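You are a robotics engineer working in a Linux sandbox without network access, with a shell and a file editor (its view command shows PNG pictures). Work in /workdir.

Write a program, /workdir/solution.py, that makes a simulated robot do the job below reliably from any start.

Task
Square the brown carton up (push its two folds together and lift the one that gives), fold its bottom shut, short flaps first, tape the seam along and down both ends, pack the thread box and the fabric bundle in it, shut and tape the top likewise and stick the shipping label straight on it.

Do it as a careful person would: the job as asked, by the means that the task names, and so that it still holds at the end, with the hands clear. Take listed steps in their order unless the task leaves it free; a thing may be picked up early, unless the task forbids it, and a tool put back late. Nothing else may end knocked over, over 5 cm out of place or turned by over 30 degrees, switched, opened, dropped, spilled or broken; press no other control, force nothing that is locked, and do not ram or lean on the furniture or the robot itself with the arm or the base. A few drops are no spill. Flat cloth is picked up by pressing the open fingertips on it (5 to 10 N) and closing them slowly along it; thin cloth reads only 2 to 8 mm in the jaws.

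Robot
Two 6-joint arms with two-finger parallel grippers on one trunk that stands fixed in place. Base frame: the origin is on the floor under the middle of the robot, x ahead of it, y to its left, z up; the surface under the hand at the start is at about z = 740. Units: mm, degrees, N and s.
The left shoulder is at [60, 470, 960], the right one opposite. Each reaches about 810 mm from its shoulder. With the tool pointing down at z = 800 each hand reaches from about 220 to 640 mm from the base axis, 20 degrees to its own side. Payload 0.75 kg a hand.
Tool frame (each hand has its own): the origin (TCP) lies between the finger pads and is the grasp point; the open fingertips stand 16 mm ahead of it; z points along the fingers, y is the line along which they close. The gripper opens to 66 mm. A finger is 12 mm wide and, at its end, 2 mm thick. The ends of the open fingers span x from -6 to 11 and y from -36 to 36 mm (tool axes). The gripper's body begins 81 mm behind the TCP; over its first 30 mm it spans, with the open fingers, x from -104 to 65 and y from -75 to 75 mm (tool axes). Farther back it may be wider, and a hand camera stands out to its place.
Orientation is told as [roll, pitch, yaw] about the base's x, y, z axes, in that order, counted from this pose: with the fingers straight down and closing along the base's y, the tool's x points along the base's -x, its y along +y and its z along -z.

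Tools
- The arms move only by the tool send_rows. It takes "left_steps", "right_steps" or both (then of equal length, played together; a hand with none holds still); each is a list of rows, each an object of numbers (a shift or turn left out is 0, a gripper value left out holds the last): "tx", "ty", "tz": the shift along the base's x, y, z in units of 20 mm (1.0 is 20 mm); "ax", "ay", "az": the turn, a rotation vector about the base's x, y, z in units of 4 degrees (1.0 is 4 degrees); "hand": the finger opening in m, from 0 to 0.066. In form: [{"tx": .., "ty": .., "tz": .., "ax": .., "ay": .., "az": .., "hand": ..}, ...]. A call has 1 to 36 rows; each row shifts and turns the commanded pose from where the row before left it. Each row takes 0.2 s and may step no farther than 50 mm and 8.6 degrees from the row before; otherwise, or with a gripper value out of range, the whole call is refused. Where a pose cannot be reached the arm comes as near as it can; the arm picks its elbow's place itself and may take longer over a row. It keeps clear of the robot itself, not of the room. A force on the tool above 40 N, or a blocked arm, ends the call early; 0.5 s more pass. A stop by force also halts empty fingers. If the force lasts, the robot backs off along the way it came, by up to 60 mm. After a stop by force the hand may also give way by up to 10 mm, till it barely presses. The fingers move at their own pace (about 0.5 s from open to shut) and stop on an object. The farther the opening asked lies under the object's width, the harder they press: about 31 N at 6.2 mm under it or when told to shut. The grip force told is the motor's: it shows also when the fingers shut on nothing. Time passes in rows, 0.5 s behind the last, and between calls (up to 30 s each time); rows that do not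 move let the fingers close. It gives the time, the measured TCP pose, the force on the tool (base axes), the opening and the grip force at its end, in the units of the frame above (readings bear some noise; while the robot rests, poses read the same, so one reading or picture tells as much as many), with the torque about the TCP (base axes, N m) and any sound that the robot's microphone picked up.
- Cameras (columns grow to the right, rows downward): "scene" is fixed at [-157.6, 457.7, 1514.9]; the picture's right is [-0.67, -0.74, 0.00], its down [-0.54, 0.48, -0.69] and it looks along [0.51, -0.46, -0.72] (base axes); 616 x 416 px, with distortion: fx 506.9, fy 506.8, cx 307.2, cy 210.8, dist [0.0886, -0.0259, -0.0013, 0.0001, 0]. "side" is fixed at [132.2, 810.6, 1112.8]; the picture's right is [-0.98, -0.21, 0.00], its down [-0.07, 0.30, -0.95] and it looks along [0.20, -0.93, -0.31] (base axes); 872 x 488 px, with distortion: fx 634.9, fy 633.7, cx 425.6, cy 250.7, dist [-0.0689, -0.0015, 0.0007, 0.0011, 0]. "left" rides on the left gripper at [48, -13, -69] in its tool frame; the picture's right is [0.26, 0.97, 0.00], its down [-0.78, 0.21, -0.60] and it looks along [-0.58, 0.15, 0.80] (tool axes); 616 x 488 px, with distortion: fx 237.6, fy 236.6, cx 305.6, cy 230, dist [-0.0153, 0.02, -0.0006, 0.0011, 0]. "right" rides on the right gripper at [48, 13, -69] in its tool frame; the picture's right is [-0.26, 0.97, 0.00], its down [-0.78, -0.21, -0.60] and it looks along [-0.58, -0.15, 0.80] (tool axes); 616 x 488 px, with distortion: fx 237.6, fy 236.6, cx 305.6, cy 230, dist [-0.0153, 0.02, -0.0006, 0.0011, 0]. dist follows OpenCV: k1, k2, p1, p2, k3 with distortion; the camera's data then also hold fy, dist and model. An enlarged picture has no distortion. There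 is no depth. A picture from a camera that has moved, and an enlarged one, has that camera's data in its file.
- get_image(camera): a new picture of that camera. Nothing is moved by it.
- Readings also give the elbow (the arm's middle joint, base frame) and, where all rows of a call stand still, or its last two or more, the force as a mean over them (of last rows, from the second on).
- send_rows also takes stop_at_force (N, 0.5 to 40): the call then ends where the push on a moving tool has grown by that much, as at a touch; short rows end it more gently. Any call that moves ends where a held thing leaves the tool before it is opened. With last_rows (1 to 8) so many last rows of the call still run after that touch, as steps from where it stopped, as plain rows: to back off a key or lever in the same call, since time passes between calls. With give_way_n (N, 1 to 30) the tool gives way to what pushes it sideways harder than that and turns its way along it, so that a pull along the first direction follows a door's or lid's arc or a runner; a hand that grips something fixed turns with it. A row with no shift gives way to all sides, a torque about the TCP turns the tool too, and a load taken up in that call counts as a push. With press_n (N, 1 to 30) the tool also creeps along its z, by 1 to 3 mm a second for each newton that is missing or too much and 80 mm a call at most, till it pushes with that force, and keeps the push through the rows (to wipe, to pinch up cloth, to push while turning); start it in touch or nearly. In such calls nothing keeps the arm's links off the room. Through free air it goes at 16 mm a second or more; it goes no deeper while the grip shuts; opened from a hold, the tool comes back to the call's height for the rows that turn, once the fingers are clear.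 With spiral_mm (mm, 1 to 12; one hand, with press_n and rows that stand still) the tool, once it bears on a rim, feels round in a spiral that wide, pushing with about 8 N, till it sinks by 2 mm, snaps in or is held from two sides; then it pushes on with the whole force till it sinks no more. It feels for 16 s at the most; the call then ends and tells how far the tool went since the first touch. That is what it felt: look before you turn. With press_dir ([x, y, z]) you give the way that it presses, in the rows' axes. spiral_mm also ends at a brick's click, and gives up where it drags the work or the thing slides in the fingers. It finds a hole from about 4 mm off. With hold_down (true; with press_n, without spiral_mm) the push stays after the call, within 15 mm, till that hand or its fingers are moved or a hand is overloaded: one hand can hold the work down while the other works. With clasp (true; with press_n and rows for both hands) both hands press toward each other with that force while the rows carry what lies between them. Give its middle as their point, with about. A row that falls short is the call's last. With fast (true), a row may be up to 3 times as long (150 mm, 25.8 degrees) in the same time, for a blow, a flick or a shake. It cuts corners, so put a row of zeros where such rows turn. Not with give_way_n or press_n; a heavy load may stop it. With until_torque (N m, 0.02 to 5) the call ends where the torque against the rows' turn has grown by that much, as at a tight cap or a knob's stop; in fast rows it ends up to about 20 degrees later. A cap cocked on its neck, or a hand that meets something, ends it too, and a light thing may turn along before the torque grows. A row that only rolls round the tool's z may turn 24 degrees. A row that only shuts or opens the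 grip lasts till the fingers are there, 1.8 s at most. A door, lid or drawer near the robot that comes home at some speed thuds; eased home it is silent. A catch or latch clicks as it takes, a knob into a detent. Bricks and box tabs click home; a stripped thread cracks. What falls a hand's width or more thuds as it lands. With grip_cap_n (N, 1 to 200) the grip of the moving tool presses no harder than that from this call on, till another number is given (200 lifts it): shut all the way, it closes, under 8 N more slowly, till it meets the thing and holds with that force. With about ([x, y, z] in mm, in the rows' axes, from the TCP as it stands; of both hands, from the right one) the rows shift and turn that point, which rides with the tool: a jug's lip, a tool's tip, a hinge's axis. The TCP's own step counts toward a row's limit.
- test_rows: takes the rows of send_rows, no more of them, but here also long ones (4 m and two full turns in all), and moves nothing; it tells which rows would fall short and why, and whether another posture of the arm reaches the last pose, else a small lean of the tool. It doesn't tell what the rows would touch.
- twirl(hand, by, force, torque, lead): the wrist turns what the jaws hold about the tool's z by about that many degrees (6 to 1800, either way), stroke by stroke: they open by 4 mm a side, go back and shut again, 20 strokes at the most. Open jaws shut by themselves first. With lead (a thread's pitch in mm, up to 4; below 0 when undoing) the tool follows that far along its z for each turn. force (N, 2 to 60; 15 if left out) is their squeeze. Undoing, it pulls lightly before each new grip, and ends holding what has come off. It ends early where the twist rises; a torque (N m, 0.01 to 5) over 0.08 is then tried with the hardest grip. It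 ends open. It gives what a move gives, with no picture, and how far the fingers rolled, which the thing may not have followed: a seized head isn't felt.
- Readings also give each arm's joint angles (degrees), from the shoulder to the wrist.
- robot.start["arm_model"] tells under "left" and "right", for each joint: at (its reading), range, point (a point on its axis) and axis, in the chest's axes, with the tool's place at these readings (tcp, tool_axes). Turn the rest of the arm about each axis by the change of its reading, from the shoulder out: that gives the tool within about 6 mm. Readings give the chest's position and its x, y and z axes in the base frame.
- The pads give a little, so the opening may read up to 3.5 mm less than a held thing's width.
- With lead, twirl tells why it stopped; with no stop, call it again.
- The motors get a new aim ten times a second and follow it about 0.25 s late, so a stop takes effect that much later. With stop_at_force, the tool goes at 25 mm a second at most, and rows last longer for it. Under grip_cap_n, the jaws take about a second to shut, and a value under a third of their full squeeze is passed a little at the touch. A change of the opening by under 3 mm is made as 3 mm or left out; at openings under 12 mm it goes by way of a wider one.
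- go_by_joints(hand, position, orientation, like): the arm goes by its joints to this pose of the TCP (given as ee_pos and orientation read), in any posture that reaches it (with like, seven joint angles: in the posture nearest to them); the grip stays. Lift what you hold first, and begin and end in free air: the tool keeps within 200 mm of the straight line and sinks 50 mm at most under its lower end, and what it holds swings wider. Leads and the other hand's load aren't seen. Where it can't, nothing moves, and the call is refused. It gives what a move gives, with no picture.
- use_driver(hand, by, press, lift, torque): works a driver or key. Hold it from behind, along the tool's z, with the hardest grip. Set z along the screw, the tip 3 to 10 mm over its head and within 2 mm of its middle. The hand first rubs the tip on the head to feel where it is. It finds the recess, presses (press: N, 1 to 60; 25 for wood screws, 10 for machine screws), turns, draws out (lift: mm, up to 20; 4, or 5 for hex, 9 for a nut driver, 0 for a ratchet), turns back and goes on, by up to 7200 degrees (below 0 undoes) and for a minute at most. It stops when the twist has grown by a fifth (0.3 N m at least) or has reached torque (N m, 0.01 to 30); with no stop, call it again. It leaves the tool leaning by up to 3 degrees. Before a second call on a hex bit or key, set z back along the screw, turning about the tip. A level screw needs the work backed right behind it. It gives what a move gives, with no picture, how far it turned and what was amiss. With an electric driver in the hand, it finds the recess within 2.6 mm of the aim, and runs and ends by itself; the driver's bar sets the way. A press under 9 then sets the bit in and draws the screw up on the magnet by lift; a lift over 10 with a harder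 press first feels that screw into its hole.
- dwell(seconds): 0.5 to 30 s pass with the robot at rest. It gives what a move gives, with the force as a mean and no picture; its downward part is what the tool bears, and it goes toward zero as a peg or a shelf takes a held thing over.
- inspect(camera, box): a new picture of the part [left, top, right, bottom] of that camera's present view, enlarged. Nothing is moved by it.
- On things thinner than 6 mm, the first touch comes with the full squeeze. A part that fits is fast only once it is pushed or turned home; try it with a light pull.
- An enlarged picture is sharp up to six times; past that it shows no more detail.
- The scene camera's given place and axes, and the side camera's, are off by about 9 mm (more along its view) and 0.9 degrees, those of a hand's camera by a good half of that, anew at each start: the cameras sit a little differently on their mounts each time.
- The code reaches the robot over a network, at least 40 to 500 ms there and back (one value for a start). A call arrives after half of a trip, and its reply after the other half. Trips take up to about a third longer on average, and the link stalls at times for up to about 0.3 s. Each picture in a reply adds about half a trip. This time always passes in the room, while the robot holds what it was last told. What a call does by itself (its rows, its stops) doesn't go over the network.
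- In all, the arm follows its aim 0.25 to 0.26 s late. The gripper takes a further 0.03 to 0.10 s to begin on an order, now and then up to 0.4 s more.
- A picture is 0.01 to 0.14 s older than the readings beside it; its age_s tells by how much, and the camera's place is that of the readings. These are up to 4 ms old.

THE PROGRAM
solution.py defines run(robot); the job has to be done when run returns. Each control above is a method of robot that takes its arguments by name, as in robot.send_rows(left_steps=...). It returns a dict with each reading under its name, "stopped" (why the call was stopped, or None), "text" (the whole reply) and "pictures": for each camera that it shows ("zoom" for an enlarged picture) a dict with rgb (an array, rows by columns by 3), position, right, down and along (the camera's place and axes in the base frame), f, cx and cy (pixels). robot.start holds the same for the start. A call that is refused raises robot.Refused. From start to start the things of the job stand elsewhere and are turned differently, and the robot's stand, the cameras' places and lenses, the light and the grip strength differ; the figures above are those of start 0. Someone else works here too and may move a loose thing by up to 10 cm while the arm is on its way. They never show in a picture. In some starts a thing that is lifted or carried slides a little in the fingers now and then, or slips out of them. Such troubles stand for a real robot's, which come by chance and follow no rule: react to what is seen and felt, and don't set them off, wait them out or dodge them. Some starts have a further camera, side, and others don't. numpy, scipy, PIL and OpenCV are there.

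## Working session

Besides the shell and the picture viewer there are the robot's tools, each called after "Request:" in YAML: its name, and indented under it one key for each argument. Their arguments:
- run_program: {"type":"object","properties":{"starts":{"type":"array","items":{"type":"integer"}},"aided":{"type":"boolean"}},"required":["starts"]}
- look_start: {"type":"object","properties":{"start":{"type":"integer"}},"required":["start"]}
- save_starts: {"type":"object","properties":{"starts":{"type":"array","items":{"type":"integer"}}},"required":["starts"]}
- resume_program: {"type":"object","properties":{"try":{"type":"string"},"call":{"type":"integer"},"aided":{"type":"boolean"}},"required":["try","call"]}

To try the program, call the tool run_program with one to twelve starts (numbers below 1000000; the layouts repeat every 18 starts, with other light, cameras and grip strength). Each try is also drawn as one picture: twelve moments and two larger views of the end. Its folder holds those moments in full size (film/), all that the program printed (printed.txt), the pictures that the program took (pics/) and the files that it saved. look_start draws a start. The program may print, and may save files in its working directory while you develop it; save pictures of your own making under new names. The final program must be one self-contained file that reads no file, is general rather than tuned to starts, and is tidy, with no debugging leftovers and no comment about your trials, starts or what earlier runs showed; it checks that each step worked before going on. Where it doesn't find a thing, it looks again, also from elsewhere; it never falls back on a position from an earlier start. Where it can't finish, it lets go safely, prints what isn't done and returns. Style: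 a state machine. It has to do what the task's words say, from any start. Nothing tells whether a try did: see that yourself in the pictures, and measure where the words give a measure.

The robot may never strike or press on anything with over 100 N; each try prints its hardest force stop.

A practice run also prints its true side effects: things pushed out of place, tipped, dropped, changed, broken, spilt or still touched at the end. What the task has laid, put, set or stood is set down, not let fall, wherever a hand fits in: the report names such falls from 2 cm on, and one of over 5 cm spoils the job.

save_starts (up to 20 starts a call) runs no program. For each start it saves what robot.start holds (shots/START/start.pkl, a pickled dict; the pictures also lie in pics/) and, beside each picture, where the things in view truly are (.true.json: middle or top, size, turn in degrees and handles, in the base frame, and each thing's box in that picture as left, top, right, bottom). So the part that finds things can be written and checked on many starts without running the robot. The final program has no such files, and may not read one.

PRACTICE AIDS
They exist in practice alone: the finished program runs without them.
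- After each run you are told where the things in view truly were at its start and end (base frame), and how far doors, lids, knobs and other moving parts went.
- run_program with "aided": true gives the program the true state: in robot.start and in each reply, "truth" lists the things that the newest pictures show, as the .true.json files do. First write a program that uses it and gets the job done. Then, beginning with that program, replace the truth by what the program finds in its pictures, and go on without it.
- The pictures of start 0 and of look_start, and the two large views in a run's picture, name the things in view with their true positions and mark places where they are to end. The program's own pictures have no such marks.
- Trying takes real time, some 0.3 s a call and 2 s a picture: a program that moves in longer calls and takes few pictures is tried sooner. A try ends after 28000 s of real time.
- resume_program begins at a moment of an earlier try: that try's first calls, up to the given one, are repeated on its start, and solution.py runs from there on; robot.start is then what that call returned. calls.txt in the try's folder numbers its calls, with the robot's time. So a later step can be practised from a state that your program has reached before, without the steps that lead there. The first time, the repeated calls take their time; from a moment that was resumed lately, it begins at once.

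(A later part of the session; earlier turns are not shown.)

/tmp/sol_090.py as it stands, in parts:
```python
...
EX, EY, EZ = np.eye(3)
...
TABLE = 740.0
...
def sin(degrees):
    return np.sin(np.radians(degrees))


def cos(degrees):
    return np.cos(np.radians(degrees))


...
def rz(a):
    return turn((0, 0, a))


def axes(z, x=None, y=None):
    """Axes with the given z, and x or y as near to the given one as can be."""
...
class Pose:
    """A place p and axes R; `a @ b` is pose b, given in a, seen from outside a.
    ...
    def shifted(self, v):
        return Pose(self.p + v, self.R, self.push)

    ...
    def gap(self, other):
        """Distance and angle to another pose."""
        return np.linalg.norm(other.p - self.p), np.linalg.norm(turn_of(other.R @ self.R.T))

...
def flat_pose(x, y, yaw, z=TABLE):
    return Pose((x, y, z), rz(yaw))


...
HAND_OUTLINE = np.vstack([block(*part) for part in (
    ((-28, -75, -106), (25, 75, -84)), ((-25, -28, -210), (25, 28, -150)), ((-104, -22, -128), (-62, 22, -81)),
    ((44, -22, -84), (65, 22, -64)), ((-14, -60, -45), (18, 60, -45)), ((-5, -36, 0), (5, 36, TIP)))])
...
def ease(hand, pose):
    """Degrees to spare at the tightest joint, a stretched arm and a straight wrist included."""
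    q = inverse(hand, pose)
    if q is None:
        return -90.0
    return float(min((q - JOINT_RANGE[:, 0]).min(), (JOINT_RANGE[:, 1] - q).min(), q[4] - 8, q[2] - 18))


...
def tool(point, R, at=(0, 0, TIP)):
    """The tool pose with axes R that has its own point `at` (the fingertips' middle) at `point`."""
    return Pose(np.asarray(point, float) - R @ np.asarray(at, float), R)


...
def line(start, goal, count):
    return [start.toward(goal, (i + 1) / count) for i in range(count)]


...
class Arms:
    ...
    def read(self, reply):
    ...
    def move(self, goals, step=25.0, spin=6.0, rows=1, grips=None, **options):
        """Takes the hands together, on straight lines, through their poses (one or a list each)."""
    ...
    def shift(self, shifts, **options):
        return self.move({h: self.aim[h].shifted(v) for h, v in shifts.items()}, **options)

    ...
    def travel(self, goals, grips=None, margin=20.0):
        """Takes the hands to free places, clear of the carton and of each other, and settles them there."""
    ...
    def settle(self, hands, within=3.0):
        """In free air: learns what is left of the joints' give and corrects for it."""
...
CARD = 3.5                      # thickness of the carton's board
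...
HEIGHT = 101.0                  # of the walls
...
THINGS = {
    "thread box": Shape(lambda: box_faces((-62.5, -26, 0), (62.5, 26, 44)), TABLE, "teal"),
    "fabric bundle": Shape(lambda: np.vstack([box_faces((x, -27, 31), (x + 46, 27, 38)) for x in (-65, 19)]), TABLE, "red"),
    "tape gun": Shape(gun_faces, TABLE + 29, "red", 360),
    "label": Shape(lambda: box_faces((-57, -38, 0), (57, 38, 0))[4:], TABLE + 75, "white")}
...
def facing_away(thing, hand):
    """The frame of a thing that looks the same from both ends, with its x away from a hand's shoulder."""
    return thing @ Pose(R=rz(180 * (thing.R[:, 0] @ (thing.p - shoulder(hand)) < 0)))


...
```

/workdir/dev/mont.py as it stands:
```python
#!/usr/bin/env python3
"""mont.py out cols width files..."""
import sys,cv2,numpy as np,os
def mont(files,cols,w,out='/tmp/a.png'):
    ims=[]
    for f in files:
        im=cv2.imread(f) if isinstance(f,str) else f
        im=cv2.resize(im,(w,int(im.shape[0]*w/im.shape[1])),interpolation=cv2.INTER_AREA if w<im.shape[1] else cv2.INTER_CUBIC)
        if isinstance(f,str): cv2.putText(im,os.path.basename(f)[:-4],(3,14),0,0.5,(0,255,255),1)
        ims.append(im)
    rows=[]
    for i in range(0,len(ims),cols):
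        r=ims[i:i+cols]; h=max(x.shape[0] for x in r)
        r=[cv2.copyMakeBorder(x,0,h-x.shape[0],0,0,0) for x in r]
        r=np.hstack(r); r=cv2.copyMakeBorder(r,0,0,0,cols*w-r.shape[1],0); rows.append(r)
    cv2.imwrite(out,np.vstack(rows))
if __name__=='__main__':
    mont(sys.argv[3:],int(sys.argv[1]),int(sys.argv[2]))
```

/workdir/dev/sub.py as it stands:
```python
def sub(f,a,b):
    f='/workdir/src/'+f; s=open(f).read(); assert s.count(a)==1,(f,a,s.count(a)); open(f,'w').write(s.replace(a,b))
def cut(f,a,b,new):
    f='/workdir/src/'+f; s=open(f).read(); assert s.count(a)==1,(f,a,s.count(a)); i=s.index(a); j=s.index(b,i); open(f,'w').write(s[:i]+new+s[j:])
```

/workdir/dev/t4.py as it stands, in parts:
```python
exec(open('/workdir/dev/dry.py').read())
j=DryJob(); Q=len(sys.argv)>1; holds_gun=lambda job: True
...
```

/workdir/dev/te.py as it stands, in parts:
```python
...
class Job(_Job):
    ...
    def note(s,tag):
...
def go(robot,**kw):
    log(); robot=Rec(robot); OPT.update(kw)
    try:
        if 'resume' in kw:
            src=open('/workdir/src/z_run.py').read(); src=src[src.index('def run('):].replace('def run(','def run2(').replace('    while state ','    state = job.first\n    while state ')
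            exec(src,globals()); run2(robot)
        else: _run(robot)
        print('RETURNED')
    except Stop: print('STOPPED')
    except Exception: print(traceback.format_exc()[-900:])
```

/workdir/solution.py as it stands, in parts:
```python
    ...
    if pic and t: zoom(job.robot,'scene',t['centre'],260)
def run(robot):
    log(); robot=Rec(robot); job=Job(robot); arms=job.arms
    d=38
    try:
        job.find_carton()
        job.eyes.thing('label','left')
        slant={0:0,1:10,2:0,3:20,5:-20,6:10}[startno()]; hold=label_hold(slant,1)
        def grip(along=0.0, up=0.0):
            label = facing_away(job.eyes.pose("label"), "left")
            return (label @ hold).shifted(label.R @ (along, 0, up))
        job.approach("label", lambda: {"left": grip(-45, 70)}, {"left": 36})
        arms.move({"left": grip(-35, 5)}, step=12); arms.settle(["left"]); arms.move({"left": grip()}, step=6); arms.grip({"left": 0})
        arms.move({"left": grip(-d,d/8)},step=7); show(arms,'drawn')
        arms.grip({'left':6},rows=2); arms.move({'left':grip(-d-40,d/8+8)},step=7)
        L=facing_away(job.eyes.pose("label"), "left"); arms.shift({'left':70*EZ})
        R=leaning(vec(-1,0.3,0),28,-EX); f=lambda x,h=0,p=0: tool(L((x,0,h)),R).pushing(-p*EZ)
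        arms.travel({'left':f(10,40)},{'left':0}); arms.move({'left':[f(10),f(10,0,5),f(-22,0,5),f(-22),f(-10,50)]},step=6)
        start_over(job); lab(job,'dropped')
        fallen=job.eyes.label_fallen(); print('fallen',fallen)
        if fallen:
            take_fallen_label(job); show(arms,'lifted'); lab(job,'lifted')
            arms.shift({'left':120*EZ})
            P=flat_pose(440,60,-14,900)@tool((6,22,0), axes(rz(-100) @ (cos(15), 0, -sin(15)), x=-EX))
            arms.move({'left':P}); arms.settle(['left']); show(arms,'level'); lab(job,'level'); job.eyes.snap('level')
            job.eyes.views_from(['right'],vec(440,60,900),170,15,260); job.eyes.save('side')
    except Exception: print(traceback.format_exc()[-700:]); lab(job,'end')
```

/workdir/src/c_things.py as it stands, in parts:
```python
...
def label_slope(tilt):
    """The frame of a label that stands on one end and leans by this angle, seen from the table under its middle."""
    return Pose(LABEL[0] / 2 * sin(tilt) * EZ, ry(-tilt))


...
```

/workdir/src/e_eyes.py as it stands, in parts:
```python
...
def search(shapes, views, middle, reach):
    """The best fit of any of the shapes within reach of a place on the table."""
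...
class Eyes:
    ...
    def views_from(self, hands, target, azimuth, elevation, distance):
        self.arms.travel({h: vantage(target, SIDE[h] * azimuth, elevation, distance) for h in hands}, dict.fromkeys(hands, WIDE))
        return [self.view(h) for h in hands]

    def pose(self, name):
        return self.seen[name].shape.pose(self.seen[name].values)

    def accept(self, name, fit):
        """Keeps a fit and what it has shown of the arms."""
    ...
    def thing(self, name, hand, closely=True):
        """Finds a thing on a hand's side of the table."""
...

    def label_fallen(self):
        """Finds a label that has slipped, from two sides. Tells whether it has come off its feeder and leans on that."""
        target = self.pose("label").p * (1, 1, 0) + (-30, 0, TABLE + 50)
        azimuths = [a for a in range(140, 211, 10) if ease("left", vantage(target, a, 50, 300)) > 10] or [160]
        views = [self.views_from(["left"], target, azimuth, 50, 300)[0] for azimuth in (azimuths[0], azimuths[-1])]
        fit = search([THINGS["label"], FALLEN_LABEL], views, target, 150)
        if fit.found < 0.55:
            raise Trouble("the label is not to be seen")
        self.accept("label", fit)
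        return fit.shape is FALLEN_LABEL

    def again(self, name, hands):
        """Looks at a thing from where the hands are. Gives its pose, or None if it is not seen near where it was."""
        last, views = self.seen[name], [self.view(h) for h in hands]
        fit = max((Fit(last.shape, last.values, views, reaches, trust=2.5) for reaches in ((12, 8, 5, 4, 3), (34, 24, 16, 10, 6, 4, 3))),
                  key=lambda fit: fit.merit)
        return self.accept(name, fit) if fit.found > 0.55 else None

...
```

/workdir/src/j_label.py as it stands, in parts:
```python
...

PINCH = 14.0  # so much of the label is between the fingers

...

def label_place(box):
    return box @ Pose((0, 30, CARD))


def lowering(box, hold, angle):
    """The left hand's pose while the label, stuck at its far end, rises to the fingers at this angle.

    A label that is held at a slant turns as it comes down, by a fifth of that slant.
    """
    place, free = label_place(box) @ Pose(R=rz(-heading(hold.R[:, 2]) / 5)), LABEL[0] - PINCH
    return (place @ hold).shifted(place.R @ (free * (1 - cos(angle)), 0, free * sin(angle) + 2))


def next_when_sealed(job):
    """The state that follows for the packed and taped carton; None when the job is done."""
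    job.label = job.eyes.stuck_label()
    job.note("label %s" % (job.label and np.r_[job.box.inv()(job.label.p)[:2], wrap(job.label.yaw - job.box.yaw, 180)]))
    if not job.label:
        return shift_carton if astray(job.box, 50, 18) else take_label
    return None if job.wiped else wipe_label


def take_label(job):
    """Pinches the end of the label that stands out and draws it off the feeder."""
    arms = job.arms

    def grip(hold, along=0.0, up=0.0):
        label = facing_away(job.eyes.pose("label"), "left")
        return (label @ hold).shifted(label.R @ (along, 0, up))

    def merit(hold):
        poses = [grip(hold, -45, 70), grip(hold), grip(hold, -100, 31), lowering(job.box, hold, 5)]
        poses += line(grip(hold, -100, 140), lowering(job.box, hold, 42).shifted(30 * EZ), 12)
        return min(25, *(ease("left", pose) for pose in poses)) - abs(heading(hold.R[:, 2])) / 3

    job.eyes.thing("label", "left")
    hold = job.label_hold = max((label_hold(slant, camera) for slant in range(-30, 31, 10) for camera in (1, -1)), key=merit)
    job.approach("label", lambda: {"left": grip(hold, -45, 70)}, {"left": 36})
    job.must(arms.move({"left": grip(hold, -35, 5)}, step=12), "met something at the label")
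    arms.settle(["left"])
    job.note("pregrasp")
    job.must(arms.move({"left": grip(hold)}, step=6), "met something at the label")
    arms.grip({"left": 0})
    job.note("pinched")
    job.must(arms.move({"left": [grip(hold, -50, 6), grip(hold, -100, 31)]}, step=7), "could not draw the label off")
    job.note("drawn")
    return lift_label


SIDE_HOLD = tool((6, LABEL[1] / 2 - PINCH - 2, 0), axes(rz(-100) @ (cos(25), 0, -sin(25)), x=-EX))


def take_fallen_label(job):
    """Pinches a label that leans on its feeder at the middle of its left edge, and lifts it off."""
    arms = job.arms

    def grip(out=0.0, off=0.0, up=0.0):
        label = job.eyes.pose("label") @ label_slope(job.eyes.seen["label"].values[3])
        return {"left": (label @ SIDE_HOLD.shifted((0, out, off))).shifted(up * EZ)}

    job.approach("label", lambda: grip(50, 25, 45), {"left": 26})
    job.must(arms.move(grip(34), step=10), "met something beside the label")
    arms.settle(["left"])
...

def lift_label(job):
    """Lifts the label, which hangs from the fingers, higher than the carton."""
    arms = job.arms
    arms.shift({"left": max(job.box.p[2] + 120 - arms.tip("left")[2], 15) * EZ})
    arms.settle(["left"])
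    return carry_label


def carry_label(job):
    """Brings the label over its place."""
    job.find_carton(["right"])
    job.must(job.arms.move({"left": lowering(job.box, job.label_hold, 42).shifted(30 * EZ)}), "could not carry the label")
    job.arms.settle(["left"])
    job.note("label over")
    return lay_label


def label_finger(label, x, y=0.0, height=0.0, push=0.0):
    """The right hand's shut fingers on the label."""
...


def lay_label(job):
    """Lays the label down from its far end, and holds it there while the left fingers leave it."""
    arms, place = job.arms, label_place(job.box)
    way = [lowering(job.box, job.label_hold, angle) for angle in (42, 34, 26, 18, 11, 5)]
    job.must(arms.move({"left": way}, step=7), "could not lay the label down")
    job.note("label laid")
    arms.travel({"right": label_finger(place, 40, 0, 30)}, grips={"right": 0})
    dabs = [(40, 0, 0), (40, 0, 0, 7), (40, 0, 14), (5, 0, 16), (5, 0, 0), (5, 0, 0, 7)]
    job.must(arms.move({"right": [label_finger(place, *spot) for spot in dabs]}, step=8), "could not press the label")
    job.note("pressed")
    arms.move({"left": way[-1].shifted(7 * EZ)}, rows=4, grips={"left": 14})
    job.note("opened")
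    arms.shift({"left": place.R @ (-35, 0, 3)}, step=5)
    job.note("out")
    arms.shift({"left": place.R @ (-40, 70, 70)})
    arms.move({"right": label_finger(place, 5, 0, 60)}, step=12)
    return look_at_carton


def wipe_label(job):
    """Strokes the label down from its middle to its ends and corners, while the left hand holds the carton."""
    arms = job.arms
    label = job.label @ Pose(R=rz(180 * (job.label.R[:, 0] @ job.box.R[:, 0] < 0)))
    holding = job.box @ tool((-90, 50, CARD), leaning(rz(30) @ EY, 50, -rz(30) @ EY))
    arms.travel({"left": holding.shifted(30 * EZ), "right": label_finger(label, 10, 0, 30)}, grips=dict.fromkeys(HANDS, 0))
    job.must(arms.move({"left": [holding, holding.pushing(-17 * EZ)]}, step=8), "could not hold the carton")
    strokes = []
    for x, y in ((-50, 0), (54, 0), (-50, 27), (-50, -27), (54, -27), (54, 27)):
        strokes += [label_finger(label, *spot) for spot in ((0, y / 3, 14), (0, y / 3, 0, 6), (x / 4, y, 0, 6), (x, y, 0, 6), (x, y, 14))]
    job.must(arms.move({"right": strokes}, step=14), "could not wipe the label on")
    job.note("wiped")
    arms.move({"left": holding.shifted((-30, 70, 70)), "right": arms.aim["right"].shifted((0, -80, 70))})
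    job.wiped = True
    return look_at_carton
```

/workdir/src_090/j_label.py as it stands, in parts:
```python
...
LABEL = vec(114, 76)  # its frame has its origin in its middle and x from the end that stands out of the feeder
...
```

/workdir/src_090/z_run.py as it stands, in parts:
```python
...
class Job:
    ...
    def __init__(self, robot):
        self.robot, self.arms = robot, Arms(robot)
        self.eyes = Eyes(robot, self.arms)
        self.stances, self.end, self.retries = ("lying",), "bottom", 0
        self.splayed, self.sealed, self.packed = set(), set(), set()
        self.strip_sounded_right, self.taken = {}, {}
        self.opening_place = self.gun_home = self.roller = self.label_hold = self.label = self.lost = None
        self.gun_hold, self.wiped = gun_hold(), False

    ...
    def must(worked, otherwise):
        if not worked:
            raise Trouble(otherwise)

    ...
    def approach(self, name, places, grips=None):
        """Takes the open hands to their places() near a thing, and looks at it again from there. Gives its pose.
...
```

Request:
run_program:
  starts: [0,2,3,5]
  aided: true

```text
start 0: the program ran to its end; ended at 49 s after 29 calls; force stops 0; side effects: none; picture: runs/092_start0/film.png
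truly, at the start (base frame, mm): brown carton middle [345.0, 10.0, 742.0], turned -90.0 degrees; thread box middle [261.0, 295.0, 762.0], turned -78.0 degrees; brown carton inside top [300.0, 10.0, 818.0], turned -90.0 degrees; fabric bundle middle [465.0, -490.0, 759.0], turned 2.0 degrees; shipping label middle [485.0, 275.0, 815.0], turned -90.0 degrees; label feeder middle [511.0, 275.0, 777.0], turned -90.0 degrees; brown carton back wall middle [345.0, -140.0, 751.0], turned to 178.0 degrees (shut 90.0, open 0.0); brown carton back bottom flap middle [256.0, -140.0, 751.0], turned to 0.0 degrees (shut 90.0, open 0.0); brown carton back top flap middle [434.0, -140.0, 751.0], turned to 0.0 degrees (shut 90.0, open 0.0); brown carton left top flap middle [430.0, 40.0, 748.0], turned to 0.0 degrees (shut 90.0, open 0.0); brown carton front bottom flap middle [256.0, 10.0, 742.0], turned to 0.0 degrees (shut 90.0, open 0.0); brown carton left wall middle [345.0, 40.0, 748.0], turned to 2.0 degrees (shut 90.0, open 0.0); brown carton front top flap middle [434.0, 10.0, 742.0], turned to 0.0 degrees (shut 90.0, open 0.0); brown carton left bottom flap middle [260.0, 40.0, 748.0], turned to 0.0 degrees (shut 90.0, open 0.0); red tape gun middle [374.0, -366.0, 769.0], turned 10.0 degrees; leaflet middle [704.0, -65.0, 873.0], turned -90.0 degrees
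truly, at the end (base frame, mm): brown carton middle [345.0, 10.0, 742.0], turned -90.0 degrees; thread box middle [261.0, 295.0, 762.0], turned -78.0 degrees; brown carton inside top [300.0, 10.0, 818.0], turned -90.0 degrees; fabric bundle middle [465.0, -490.0, 759.0], turned 2.0 degrees; shipping label middle [439.0, 276.0, 814.0], turned -90.0 degrees; label feeder middle [511.0, 275.0, 777.0], turned -90.0 degrees; brown carton left wall middle [345.0, 40.0, 748.0], turned to 2.0 degrees (shut 90.0, open 0.0); brown carton left bottom flap middle [260.0, 40.0, 748.0], turned to 0.0 degrees (shut 90.0, open 0.0); brown carton left top flap middle [430.0, 40.0, 748.0], turned to 0.0 degrees (shut 90.0, open 0.0); brown carton front bottom flap middle [256.0, 10.0, 742.0], turned to 0.0 degrees (shut 90.0, open 0.0); brown carton front top flap middle [434.0, 10.0, 742.0], turned to 0.0 degrees (shut 90.0, open 0.0); brown carton back bottom flap middle [256.0, -140.0, 751.0], turned to 0.0 degrees (shut 90.0, open 0.0); brown carton back wall middle [345.0, -140.0, 751.0], turned to 178.0 degrees (shut 90.0, open 0.0); brown carton back top flap middle [434.0, -140.0, 751.0], turned to 0.0 degrees (shut 90.0, open 0.0); red tape gun middle [374.0, -366.0, 769.0], turned 10.0 degrees
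truly, parts that move: brown carton back wall turns from 90 (shut) to 0 (open) degrees: 178 at the start, 178 to 178 on the way, 178 at the end; brown carton back bottom flap turns from 90 (shut) to 0 (open) degrees: 0 at the start, 0 to 0 on the way, 0 at the end; brown carton back top flap turns from 90 (shut) to 0 (open) degrees: 0 at the start, 0 to 0 on the way, 0 at the end; brown carton left top flap turns from 90 (shut) to 0 (open) degrees: 0 at the start, 0 to 0 on the way, 0 at the end; brown carton front bottom flap turns from 90 (shut) to 0 (open) degrees: 0 at the start, 0 to 0 on the way, 0 at the end; brown carton left wall turns from 90 (shut) to 0 (open) degrees: 2 at the start, 2 to 2 on the way, 2 at the end; brown carton front top flap turns from 90 (shut) to 0 (open) degrees: 0 at the start, 0 to 0 on the way, 0 at the end; brown carton left bottom flap turns from 90 (shut) to 0 (open) degrees: 0 at the start, 0 to 0 on the way, 0 at the end

start 2: the program ran to its end; ended at 55 s after 33 calls; force stops 0; side effects: none; picture: runs/092_start2/film.png
truly, at the start (base frame, mm): brown carton middle [448.0, 53.0, 742.0], turned -91.0 degrees; thread box middle [337.0, 265.0, 762.0], turned -45.0 degrees; brown carton inside top [404.0, 53.0, 818.0], turned -91.0 degrees; fabric bundle middle [489.0, -447.0, 759.0], turned 2.0 degrees; shipping label middle [485.0, 263.0, 815.0], turned -56.0 degrees; brown carton back bottom flap middle [358.0, -96.0, 751.0], turned to 0.0 degrees (shut 90.0, open 0.0); brown carton right bottom flap middle [362.0, -126.0, 744.0], turned to -0.0 degrees (shut 90.0, open 0.0); brown carton front bottom flap middle [360.0, 54.0, 742.0], turned to 0.0 degrees (shut 90.0, open 0.0); label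 feeder middle [507.0, 278.0, 777.0], turned -56.0 degrees; brown carton back wall middle [447.0, -97.0, 751.0], turned to 178.0 degrees (shut 90.0, open 0.0); brown carton left bottom flap middle [364.0, 84.0, 748.0], turned to 0.0 degrees (shut 90.0, open 0.0); brown carton right wall middle [447.0, -127.0, 744.0], turned to 2.0 degrees (shut 90.0, open 0.0); brown carton left wall middle [449.0, 83.0, 748.0], turned to 2.0 degrees (shut 90.0, open 0.0); brown carton left top flap middle [534.0, 82.0, 748.0], turned to 0.0 degrees (shut 90.0, open 0.0); brown carton back top flap middle [536.0, -98.0, 751.0], turned to 0.0 degrees (shut 90.0, open 0.0); brown carton front top flap middle [537.0, 52.0, 742.0], turned to 0.0 degrees (shut 90.0, open 0.0)
truly, at the end (base frame, mm): brown carton middle [448.0, 53.0, 742.0], turned -91.0 degrees; thread box middle [337.0, 265.0, 762.0], turned -45.0 degrees; brown carton inside top [404.0, 53.0, 818.0], turned -91.0 degrees; fabric bundle middle [489.0, -447.0, 759.0], turned 2.0 degrees; shipping label middle [437.0, 225.0, 804.0], turned -65.0 degrees; brown carton left bottom flap middle [364.0, 84.0, 748.0], turned to 0.0 degrees (shut 90.0, open 0.0); label feeder middle [507.0, 278.0, 777.0], turned -56.0 degrees; brown carton left wall middle [449.0, 83.0, 748.0], turned to 2.0 degrees (shut 90.0, open 0.0); brown carton front bottom flap middle [360.0, 54.0, 742.0], turned to 0.0 degrees (shut 90.0, open 0.0); brown carton left top flap middle [534.0, 82.0, 748.0], turned to 0.0 degrees (shut 90.0, open 0.0); brown carton front top flap middle [537.0, 52.0, 742.0], turned to 0.0 degrees (shut 90.0, open 0.0); brown carton back bottom flap middle [358.0, -96.0, 751.0], turned to 0.0 degrees (shut 90.0, open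 0.0); brown carton back wall middle [447.0, -97.0, 751.0], turned to 178.0 degrees (shut 90.0, open 0.0); brown carton right bottom flap middle [362.0, -126.0, 744.0], turned to -0.0 degrees (shut 90.0, open 0.0); brown carton right wall middle [447.0, -127.0, 744.0], turned to 2.0 degrees (shut 90.0, open 0.0); brown carton back top flap middle [536.0, -98.0, 751.0], turned to 0.0 degrees (shut 90.0, open 0.0)
truly, parts that move: brown carton back bottom flap turns from 90 (shut) to 0 (open) degrees: 0 at the start, 0 to 0 on the way, 0 at the end; brown carton right bottom flap turns from 90 (shut) to 0 (open) degrees: -0 at the start, -0 to -0 on the way, -0 at the end; brown carton front bottom flap turns from 90 (shut) to 0 (open) degrees: 0 at the start, 0 to 0 on the way, 0 at the end; brown carton back wall turns from 90 (shut) to 0 (open) degrees: 178 at the start, 178 to 178 on the way, 178 at the end; brown carton left bottom flap turns from 90 (shut) to 0 (open) degrees: 0 at the start, 0 to 0 on the way, 0 at the end; brown carton right wall turns from 90 (shut) to 0 (open) degrees: 2 at the start, 2 to 2 on the way, 2 at the end; brown carton left wall turns from 90 (shut) to 0 (open) degrees: 2 at the start, 2 to 2 on the way, 2 at the end; brown carton left top flap turns from 90 (shut) to 0 (open) degrees: 0 at the start, 0 to 0 on the way, 0 at the end

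start 3: the program ran to its end; ended at 52 s after 30 calls; force stops 0; side effects: none; picture: runs/092_start3/film.png
truly, at the start (base frame, mm): brown carton middle [362.0, -12.0, 742.0], turned -86.0 degrees; thread box middle [416.0, 289.0, 762.0], turned -97.0 degrees; brown carton inside top [318.0, -15.0, 818.0], turned -86.0 degrees; fabric bundle middle [650.0, -484.0, 759.0], turned 5.0 degrees; shipping label middle [605.0, 284.0, 815.0], turned -114.0 degrees; brown carton back wall middle [372.0, -162.0, 751.0], turned to 178.0 degrees (shut 90.0, open 0.0); brown carton back bottom flap middle [283.0, -167.0, 751.0], turned to 0.0 degrees (shut 90.0, open 0.0); brown carton right bottom flap middle [289.0, -197.0, 744.0], turned to -0.0 degrees (shut 90.0, open 0.0); brown carton back top flap middle [460.0, -156.0, 751.0], turned to 0.0 degrees (shut 90.0, open 0.0); brown carton front bottom flap middle [273.0, -18.0, 742.0], turned to 0.0 degrees (shut 90.0, open 0.0); brown carton left wall middle [360.0, 18.0, 748.0], turned to 2.0 degrees (shut 90.0, open 0.0); brown carton right top flap middle [458.0, -186.0, 744.0], turned to -0.0 degrees (shut 90.0, open 0.0); brown carton left bottom flap middle [275.0, 13.0, 748.0], turned to 0.0 degrees (shut 90.0, open 0.0); brown carton front top flap middle [451.0, -6.0, 742.0], turned to 0.0 degrees (shut 90.0, open 0.0); brown carton left top flap middle [445.0, 23.0, 748.0], turned to 0.0 degrees (shut 90.0, open 0.0); red tape gun middle [473.0, -332.0, 769.0], turned -14.0 degrees
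truly, at the end (base frame, mm): brown carton middle [362.0, -12.0, 742.0], turned -86.0 degrees; thread box middle [416.0, 289.0, 762.0], turned -97.0 degrees; brown carton inside top [318.0, -15.0, 818.0], turned -86.0 degrees; fabric bundle middle [650.0, -484.0, 759.0], turned 5.0 degrees; shipping label middle [567.0, 303.0, 813.0], turned -112.0 degrees; label feeder middle [629.0, 273.0, 777.0], turned -114.0 degrees; brown carton left top flap middle [445.0, 23.0, 748.0], turned to 0.0 degrees (shut 90.0, open 0.0); brown carton left wall middle [360.0, 18.0, 748.0], turned to 2.0 degrees (shut 90.0, open 0.0); brown carton front top flap middle [451.0, -6.0, 742.0], turned to 0.0 degrees (shut 90.0, open 0.0); brown carton left bottom flap middle [275.0, 13.0, 748.0], turned to 0.0 degrees (shut 90.0, open 0.0); brown carton front bottom flap middle [273.0, -18.0, 742.0], turned to 0.0 degrees (shut 90.0, open 0.0); brown carton back bottom flap middle [283.0, -167.0, 751.0], turned to 0.0 degrees (shut 90.0, open 0.0); brown carton right bottom flap middle [289.0, -197.0, 744.0], turned to -0.0 degrees (shut 90.0, open 0.0); brown carton back wall middle [372.0, -162.0, 751.0], turned to 178.0 degrees (shut 90.0, open 0.0); brown carton back top flap middle [460.0, -156.0, 751.0], turned to 0.0 degrees (shut 90.0, open 0.0); brown carton right top flap middle [458.0, -186.0, 744.0], turned to -0.0 degrees (shut 90.0, open 0.0)
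truly, parts that move: brown carton back wall turns from 90 (shut) to 0 (open) degrees: 178 at the start, 178 to 178 on the way, 178 at the end; brown carton back bottom flap turns from 90 (shut) to 0 (open) degrees: 0 at the start, 0 to 0 on the way, 0 at the end; brown carton right bottom flap turns from 90 (shut) to 0 (open) degrees: -0 at the start, -0 to -0 on the way, -0 at the end; brown carton back top flap turns from 90 (shut) to 0 (open) degrees: 0 at the start, 0 to 0 on the way, 0 at the end; brown carton front bottom flap turns from 90 (shut) to 0 (open) degrees: 0 at the start, 0 to 0 on the way, 0 at the end; brown carton left wall turns from 90 (shut) to 0 (open) degrees: 2 at the start, 2 to 2 on the way, 2 at the end; brown carton right top flap turns from 90 (shut) to 0 (open) degrees: -0 at the start, -0 to -0 on the way, -0 at the end; brown carton left bottom flap turns from 90 (shut) to 0 (open) degrees: 0 at the start, 0 to 0 on the way, 0 at the end

start 5: the program ran to its end; ended at 65 s after 38 calls; force stops 0; side effects: none; picture: runs/092_start5/film.png
truly, at the start (base frame, mm): brown carton middle [397.0, 39.0, 742.0], turned -74.0 degrees; thread box middle [403.0, 295.0, 762.0], turned -28.0 degrees; brown carton inside top [354.0, 27.0, 818.0], turned -74.0 degrees; fabric bundle middle [568.0, -511.0, 759.0], turned -1.0 degrees; shipping label middle [677.0, 245.0, 815.0], turned -60.0 degrees; brown carton back bottom flap middle [352.0, -129.0, 751.0], turned to 0.0 degrees (shut 90.0, open 0.0); brown carton right bottom flap middle [363.0, -157.0, 744.0], turned to -0.0 degrees (shut 90.0, open 0.0); brown carton back wall middle [437.0, -106.0, 751.0], turned to 178.0 degrees (shut 90.0, open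 0.0); brown carton right wall middle [445.0, -135.0, 744.0], turned to 2.0 degrees (shut 90.0, open 0.0); brown carton front bottom flap middle [311.0, 15.0, 742.0], turned to 0.0 degrees (shut 90.0, open 0.0); brown carton left wall middle [389.0, 68.0, 748.0], turned to 2.0 degrees (shut 90.0, open 0.0); brown carton left bottom flap middle [307.0, 45.0, 748.0], turned to 0.0 degrees (shut 90.0, open 0.0); brown carton left top flap middle [470.0, 91.0, 748.0], turned to 0.0 degrees (shut 90.0, open 0.0); brown carton back top flap middle [523.0, -82.0, 751.0], turned to 0.0 degrees (shut 90.0, open 0.0); brown carton front top flap middle [482.0, 63.0, 742.0], turned to 0.0 degrees (shut 90.0, open 0.0); red tape gun middle [453.0, -343.0, 769.0], turned 15.0 degrees
truly, at the end (base frame, mm): brown carton middle [397.0, 39.0, 742.0], turned -74.0 degrees; thread box middle [403.0, 295.0, 762.0], turned -28.0 degrees; brown carton inside top [354.0, 27.0, 818.0], turned -74.0 degrees; fabric bundle middle [568.0, -511.0, 759.0], turned -1.0 degrees; shipping label middle [682.0, 224.0, 815.0], turned 2.0 degrees; brown carton left top flap middle [470.0, 91.0, 748.0], turned to 0.0 degrees (shut 90.0, open 0.0); label feeder middle [700.0, 258.0, 777.0], turned -60.0 degrees; brown carton front top flap middle [482.0, 63.0, 742.0], turned to 0.0 degrees (shut 90.0, open 0.0); brown carton left wall middle [389.0, 68.0, 748.0], turned to 2.0 degrees (shut 90.0, open 0.0); brown carton back top flap middle [523.0, -82.0, 751.0], turned to 0.0 degrees (shut 90.0, open 0.0); brown carton left bottom flap middle [307.0, 45.0, 748.0], turned to 0.0 degrees (shut 90.0, open 0.0); brown carton front bottom flap middle [311.0, 15.0, 742.0], turned to 0.0 degrees (shut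 90.0, open 0.0); brown carton back wall middle [437.0, -106.0, 751.0], turned to 178.0 degrees (shut 90.0, open 0.0); brown carton back bottom flap middle [352.0, -129.0, 751.0], turned to 0.0 degrees (shut 90.0, open 0.0); leaflet middle [765.0, -111.0, 873.0], turned -95.0 degrees; brown carton right bottom flap middle [363.0, -157.0, 744.0], turned to -0.0 degrees (shut 90.0, open 0.0)
truly, parts that move: brown carton back bottom flap turns from 90 (shut) to 0 (open) degrees: 0 at the start, 0 to 0 on the way, 0 at the end; brown carton right bottom flap turns from 90 (shut) to 0 (open) degrees: -0 at the start, -0 to -0 on the way, -0 at the end; brown carton back wall turns from 90 (shut) to 0 (open) degrees: 178 at the start, 178 to 178 on the way, 178 at the end; brown carton right wall turns from 90 (shut) to 0 (open) degrees: 2 at the start, 2 to 2 on the way, 2 at the end; brown carton front bottom flap turns from 90 (shut) to 0 (open) degrees: 0 at the start, 0 to 0 on the way, 0 at the end; brown carton left wall turns from 90 (shut) to 0 (open) degrees: 2 at the start, 2 to 2 on the way, 2 at the end; brown carton left bottom flap turns from 90 (shut) to 0 (open) degrees: 0 at the start, 0 to 0 on the way, 0 at the end; brown carton left top flap turns from 90 (shut) to 0 (open) degrees: 0 at the start, 0 to 0 on the way, 0 at the end
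```

```bash
cd /workdir; for d in runs/092*; do echo == $d; sed -n '/dropped/,$p' $d/log.txt | cut -c1-200; done; python3 dev/mont.py 4 300 $(for s in 0 2 3 5; do ls runs/092_start$s/pics/*zoom*.png | head -1; done)
```

```text
== runs/092_start0
   T dropped {'centre': [439.0, 276.0, 814.0], 'size': [76.0, 114.0, 0.0], 'yaw': -90.0, 'tilt': 0, 'foot_top_z': [811.0, 816.0]}
   (no find)
   L5 label 437 280 2 f0.95/97 | T 439 276 0
fallen False
== runs/092_start2
   T dropped {'centre': [437.0, 225.0, 804.0], 'size': [76.0, 114.0, 0.0], 'yaw': -65.0, 'tilt': 24, 'foot_top_z': [779.0, 829.0]}
   (no find)
Traceback (most recent call last):
  File "solution.py", line 26, in run
    fallen=job.eyes.label_fallen(); print('fallen',fallen)
  File "/workdir/src/e_eyes.py", line 113, in label_fallen
    raise Trouble("the label is not to be seen")
<run_path>.Trouble: the label is not to be seen

   T end {'centre': [437.0, 225.0, 804.0], 'size': [76.0, 114.0, 0.0], 'yaw': -65.0, 'tilt': 24, 'foot_top_z': [779.0, 829.0]}
== runs/092_start3
   T dropped {'centre': [567.0, 303.0, 813.0], 'size': [76.0, 114.0, 0.0], 'yaw': -112.0, 'tilt': 0, 'foot_top_z': [811.0, 816.0]}
   (no find)
   L5 label 560 304 -23 f0.88/98 | T 567 303 -22
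fallen False
== runs/092_start5
   T dropped {'centre': [682.0, 224.0, 815.0], 'size': [76.0, 114.0, 0.0], 'yaw': 2.0, 'tilt': 180, 'foot_top_z': [815.0, 816.0]}
   (no find)
   L5 label 675 229 -90 f0.94/80 | T 682 224 92
fallen False
```

View /tmp/a.png

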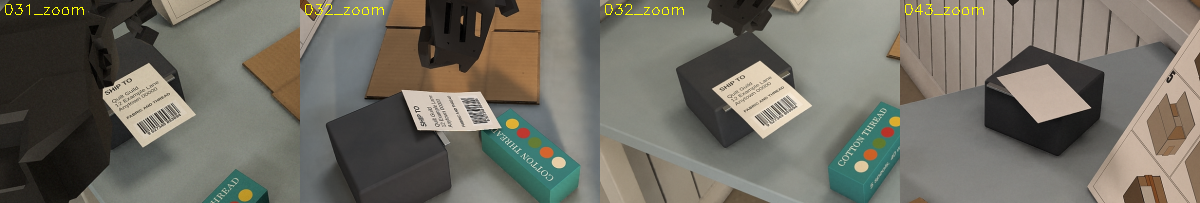

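```bash
cd /workdir && cat > /tmp/p.py <<'E'
import sys; sys.path.insert(0,'/workdir/dev')
from sub import *
cut('j_label.py','PINCH = 14.0','def next_when_sealed','''def label_place(box):
    return box @ Pose((0, 30, CARD))


class Pinch:
    """The left fingers over and under an edge of the label: its near end (side 0) or its left edge (side -90)."""

    DEPTH = 14.0

    def __init__(self, side, slant, camera):
        self.inward, self.slant = rz(side) @ EX, slant
        self.span = np.abs(self.inward[:2]) @ LABEL
        R = rz(side + slant) @ axes((cos(25), 0, -sin(25)), x=camera * EY)
        self.hold = tool((self.DEPTH - self.span / 2) * self.inward, R)  # in the label's frame

    def lowering(self, box, angle):
        """The hand's pose while the label, stuck at its other edge, rises to the fingers at this angle.

        A label that is held at a slant turns as it comes down, by a fifth of that slant.
        """
        place, free = label_place(box) @ Pose(R=rz(-self.slant / 5)), self.span - self.DEPTH
        return (place @ self.hold).shifted(free * (1 - cos(angle)) * place.R @ self.inward + (free * sin(angle) + 2) * EZ)


''')
cut('j_label.py','def take_label(job):','def lift_label','''def take_label(job):
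    """Pinches the end of the label that stands out and draws it off the feeder."""
    arms = job.arms

    def grip(pinch, along=0.0, up=0.0):
        label = facing_away(job.eyes.pose("label"), "left")
        return (label @ pinch.hold).shifted(label.R @ (along, 0, up))

    def merit(pinch):
        poses = [grip(pinch, -45, 70), grip(pinch), grip(pinch, -100, 31), pinch.lowering(job.box, 5)]
        poses += line(grip(pinch, -100, 140), pinch.lowering(job.box, 42).shifted(30 * EZ), 12)
        return min(25, *(ease("left", pose) for pose in poses)) - abs(pinch.slant) / 3

    if job.pinch and job.eyes.label_fallen():
        return take_fallen_label
    job.eyes.thing("label", "left")
    pinch = job.pinch = max((Pinch(0, slant, camera) for slant in range(-30, 31, 10) for camera in (1, -1)), key=merit)
    job.approach("label", lambda: {"left": grip(pinch, -45, 70)}, {"left": 36})
    job.must(arms.move({"left": grip(pinch, -35, 5)}, step=12), "met something at the label")
    arms.settle(["left"])
    job.note("pregrasp")
    job.must(arms.move({"left": grip(pinch)}, step=6), "met something at the label")
    arms.grip({"left": 0})
    job.note("pinched")
    job.must(arms.move({"left": [grip(pinch, -50, 6), grip(pinch, -100, 31)]}, step=7), "could not draw the label off")
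    job.note("drawn")
    return lift_label


def take_fallen_label(job):
    """Pinches a label that leans on its feeder by its left edge, and lifts it off."""
    arms = job.arms
    job.pinch = Pinch(-90, -10, -1)

    def grip(out=0.0, off=0.0, up=0.0):
        label = job.eyes.pose("label") @ label_slope(job.eyes.seen["label"].values[3])
        return {"left": (label @ job.pinch.hold.shifted((4, out - 2, off))).shifted(up * EZ)}

    job.approach("label", lambda: grip(50, 25, 45), {"left": 26})
    job.must(arms.move(grip(34, 8), step=10), "met something beside the label")
    arms.settle(["left"])
    job.note("pregrasp")
    job.must(arms.move(grip(), step=6), "met something at the label")
    arms.move(grip(0, 8), rows=5, grips={"left": 0})
    job.note("pinched")
    job.must(arms.move(grip(0, 45, 15), step=7), "could not lift the label")
    job.note("drawn")
    return lift_label


''')
sub('j_label.py','lowering(job.box, job.label_hold, 42)','job.pinch.lowering(job.box, 42)')
cut('j_label.py','def lay_label(job):','def wipe_label','''def lay_label(job):
    """Lays the label down from its free edge, and holds it there while the left fingers leave it."""
    arms, pinch, place = job.arms, job.pinch, label_place(job.box)

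    def finger(inward, *rest):
        return label_finger(place, *inward * pinch.inward[:2], *rest)

    way, edge = [pinch.lowering(job.box, angle) for angle in (42, 34, 26, 18, 11, 5)], pinch.span / 2 - 17
    job.must(arms.move({"left": way}, step=7), "could not lay the label down")
    job.note("label laid")
    arms.travel({"right": finger(edge, 30)}, grips={"right": 0})
    dabs = [finger(edge), finger(edge, 0, 7), finger(edge, 14), finger(5, 16), finger(5), finger(5, 0, 7)]
    job.must(arms.move({"right": dabs}, step=8), "could not press the label")
    job.note("pressed")
    arms.move({"left": way[-1].shifted(7 * EZ)}, rows=4, grips={"left": 14})
    job.note("opened")
    arms.shift({"left": place.R @ (3 * EZ - 35 * pinch.inward)}, step=5)
    job.note("out")
    arms.shift({"left": place.R @ (-40, 70, 70)})
    arms.move({"right": finger(5, 60)}, step=12)
    return look_at_carton


''')
sub('z_run.py','self.label_hold','self.pinch')
cut('e_eyes.py','    def label_fallen(self):','    def again(','''    def label_fallen(self):
        """Looks at the label from two sides. Tells whether it has come off its feeder and leans on that."""
        target = self.pose("label").p * (1, 1, 0) + (-30, 0, TABLE + 50)
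        views = [self.views_from(["left"], target, azimuth, 50, 300)[0] for azimuth in (145, 205)]
        fit = search([THINGS["label"], FALLEN_LABEL], views, target, 150)
        if fit.shape is FALLEN_LABEL and fit.found > 0.55:
            self.accept("label", fit)
            return True
        return False

''')
E
python3 /tmp/p.py; cat > /tmp/h.py <<'E'
exec(open('/workdir/dev/ex.py').read())
box=flat_pose(430,-44,-14,TABLE+CARD+HEIGHT); P=Pinch(-90,-10,-1)
for x,y,yaw in((485,275,0),(485,263,34),(605,284,-24),(677,245,30),(690,297,-3),(647,343,-4)):
    L=flat_pose(x,y,yaw)@Pose((-71,0,0))@label_slope(43)
    ps=[(L@P.hold.shifted((4,o-2,f))).shifted(u*EZ) for o,f,u in((50,25,45),(34,8,0),(0,0,0),(0,45,15),(0,45,150))]
    print([round(ease('left',p)) for p in ps],round(min(p(HAND_OUTLINE)[:,2].min() for p in ps)-TABLE),round(min(ease('left',p) for p in line(ps[-1],P.lowering(box,42).shifted(30*EZ),12))),round(ease('left',P.lowering(box,5))))
old={}; exec(open('/tmp/sol_090.py').read(),old)
for sl,c in((0,1),(20,1),(-20,-1)):
    a=Pinch(0,sl,c).lowering(box,18); b=old['lowering'](box,old['label_hold'](sl,c),18); print(a.gap(b))
E
python3 /tmp/h.py; python3 dev/build.py; python3 dev/lint.py | head -6; timeout 500 python3 dev/t4.py q 2>&1 | tail -5
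```

```text
[45, 33, 32, 43, 47] 16 23 18
[22, 22, 18, 13, 16] 16 17 18
[13, 6, 7, 18, 27] 16 23 18
[35, 26, 23, 31, 23] 16 23 18
[17, 8, 8, 19, 33] 16 23 18
[22, 13, 13, 24, 39] 16 23 18
(np.float64(0.0), np.float64(0.0))
(np.float64(0.0), np.float64(1.6661191196546971e-15))
(np.float64(0.0), np.float64(1.777984118476903e-15))
2047 lines; longest 149
never read: ['_', '__call__', '__init__', '__matmul__', 'run', 'score']
candidates unused {'score'}
leave_seam unused {'z'}
thing unused {'attempt'}
undefined: ['trouble']
long: [(713, 132), (715, 147), (746, 132), (790, 133), (858, 136), (972, 137), (1020, 132), (1027, 139), (1101, 145), (1144, 137), (1149, 134), (1225, 132), (1250, 138), (1301, 134), (1336, 134), (1466, 136), (1698, 142), (1929, 138), (1967, 149)]
lift_label -> carry_label t 1 ease {'l': (30, '^')}
carry_label -> lay_label t 4 ease {'r': (41, '^'), 'l': (31, '^')}
lay_label -> look_at_carton t 19 ease {'l': (30, '^'), 'r': (30, 'label laid')}
wipe_label -> look_at_carton t 30 ease {'r': (23, '^'), 'l': (20, '^')}
None []
```

```bash
cd /workdir && python3 - <<'E'
s=open('solution.py').read()
s=s.replace("def run(robot):\n","def run(robot):\n    if robot.start[\"t\"] > 1:\n        return\n")
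open('solution.py','w').write(s)
E
tail -18 solution.py | head -5
```

```text
def run(robot):
    if robot.start["t"] > 1:
        return
    job, state, visits, troubles, given_up = Job(robot), look_at_carton, Counter(), 0, False
```

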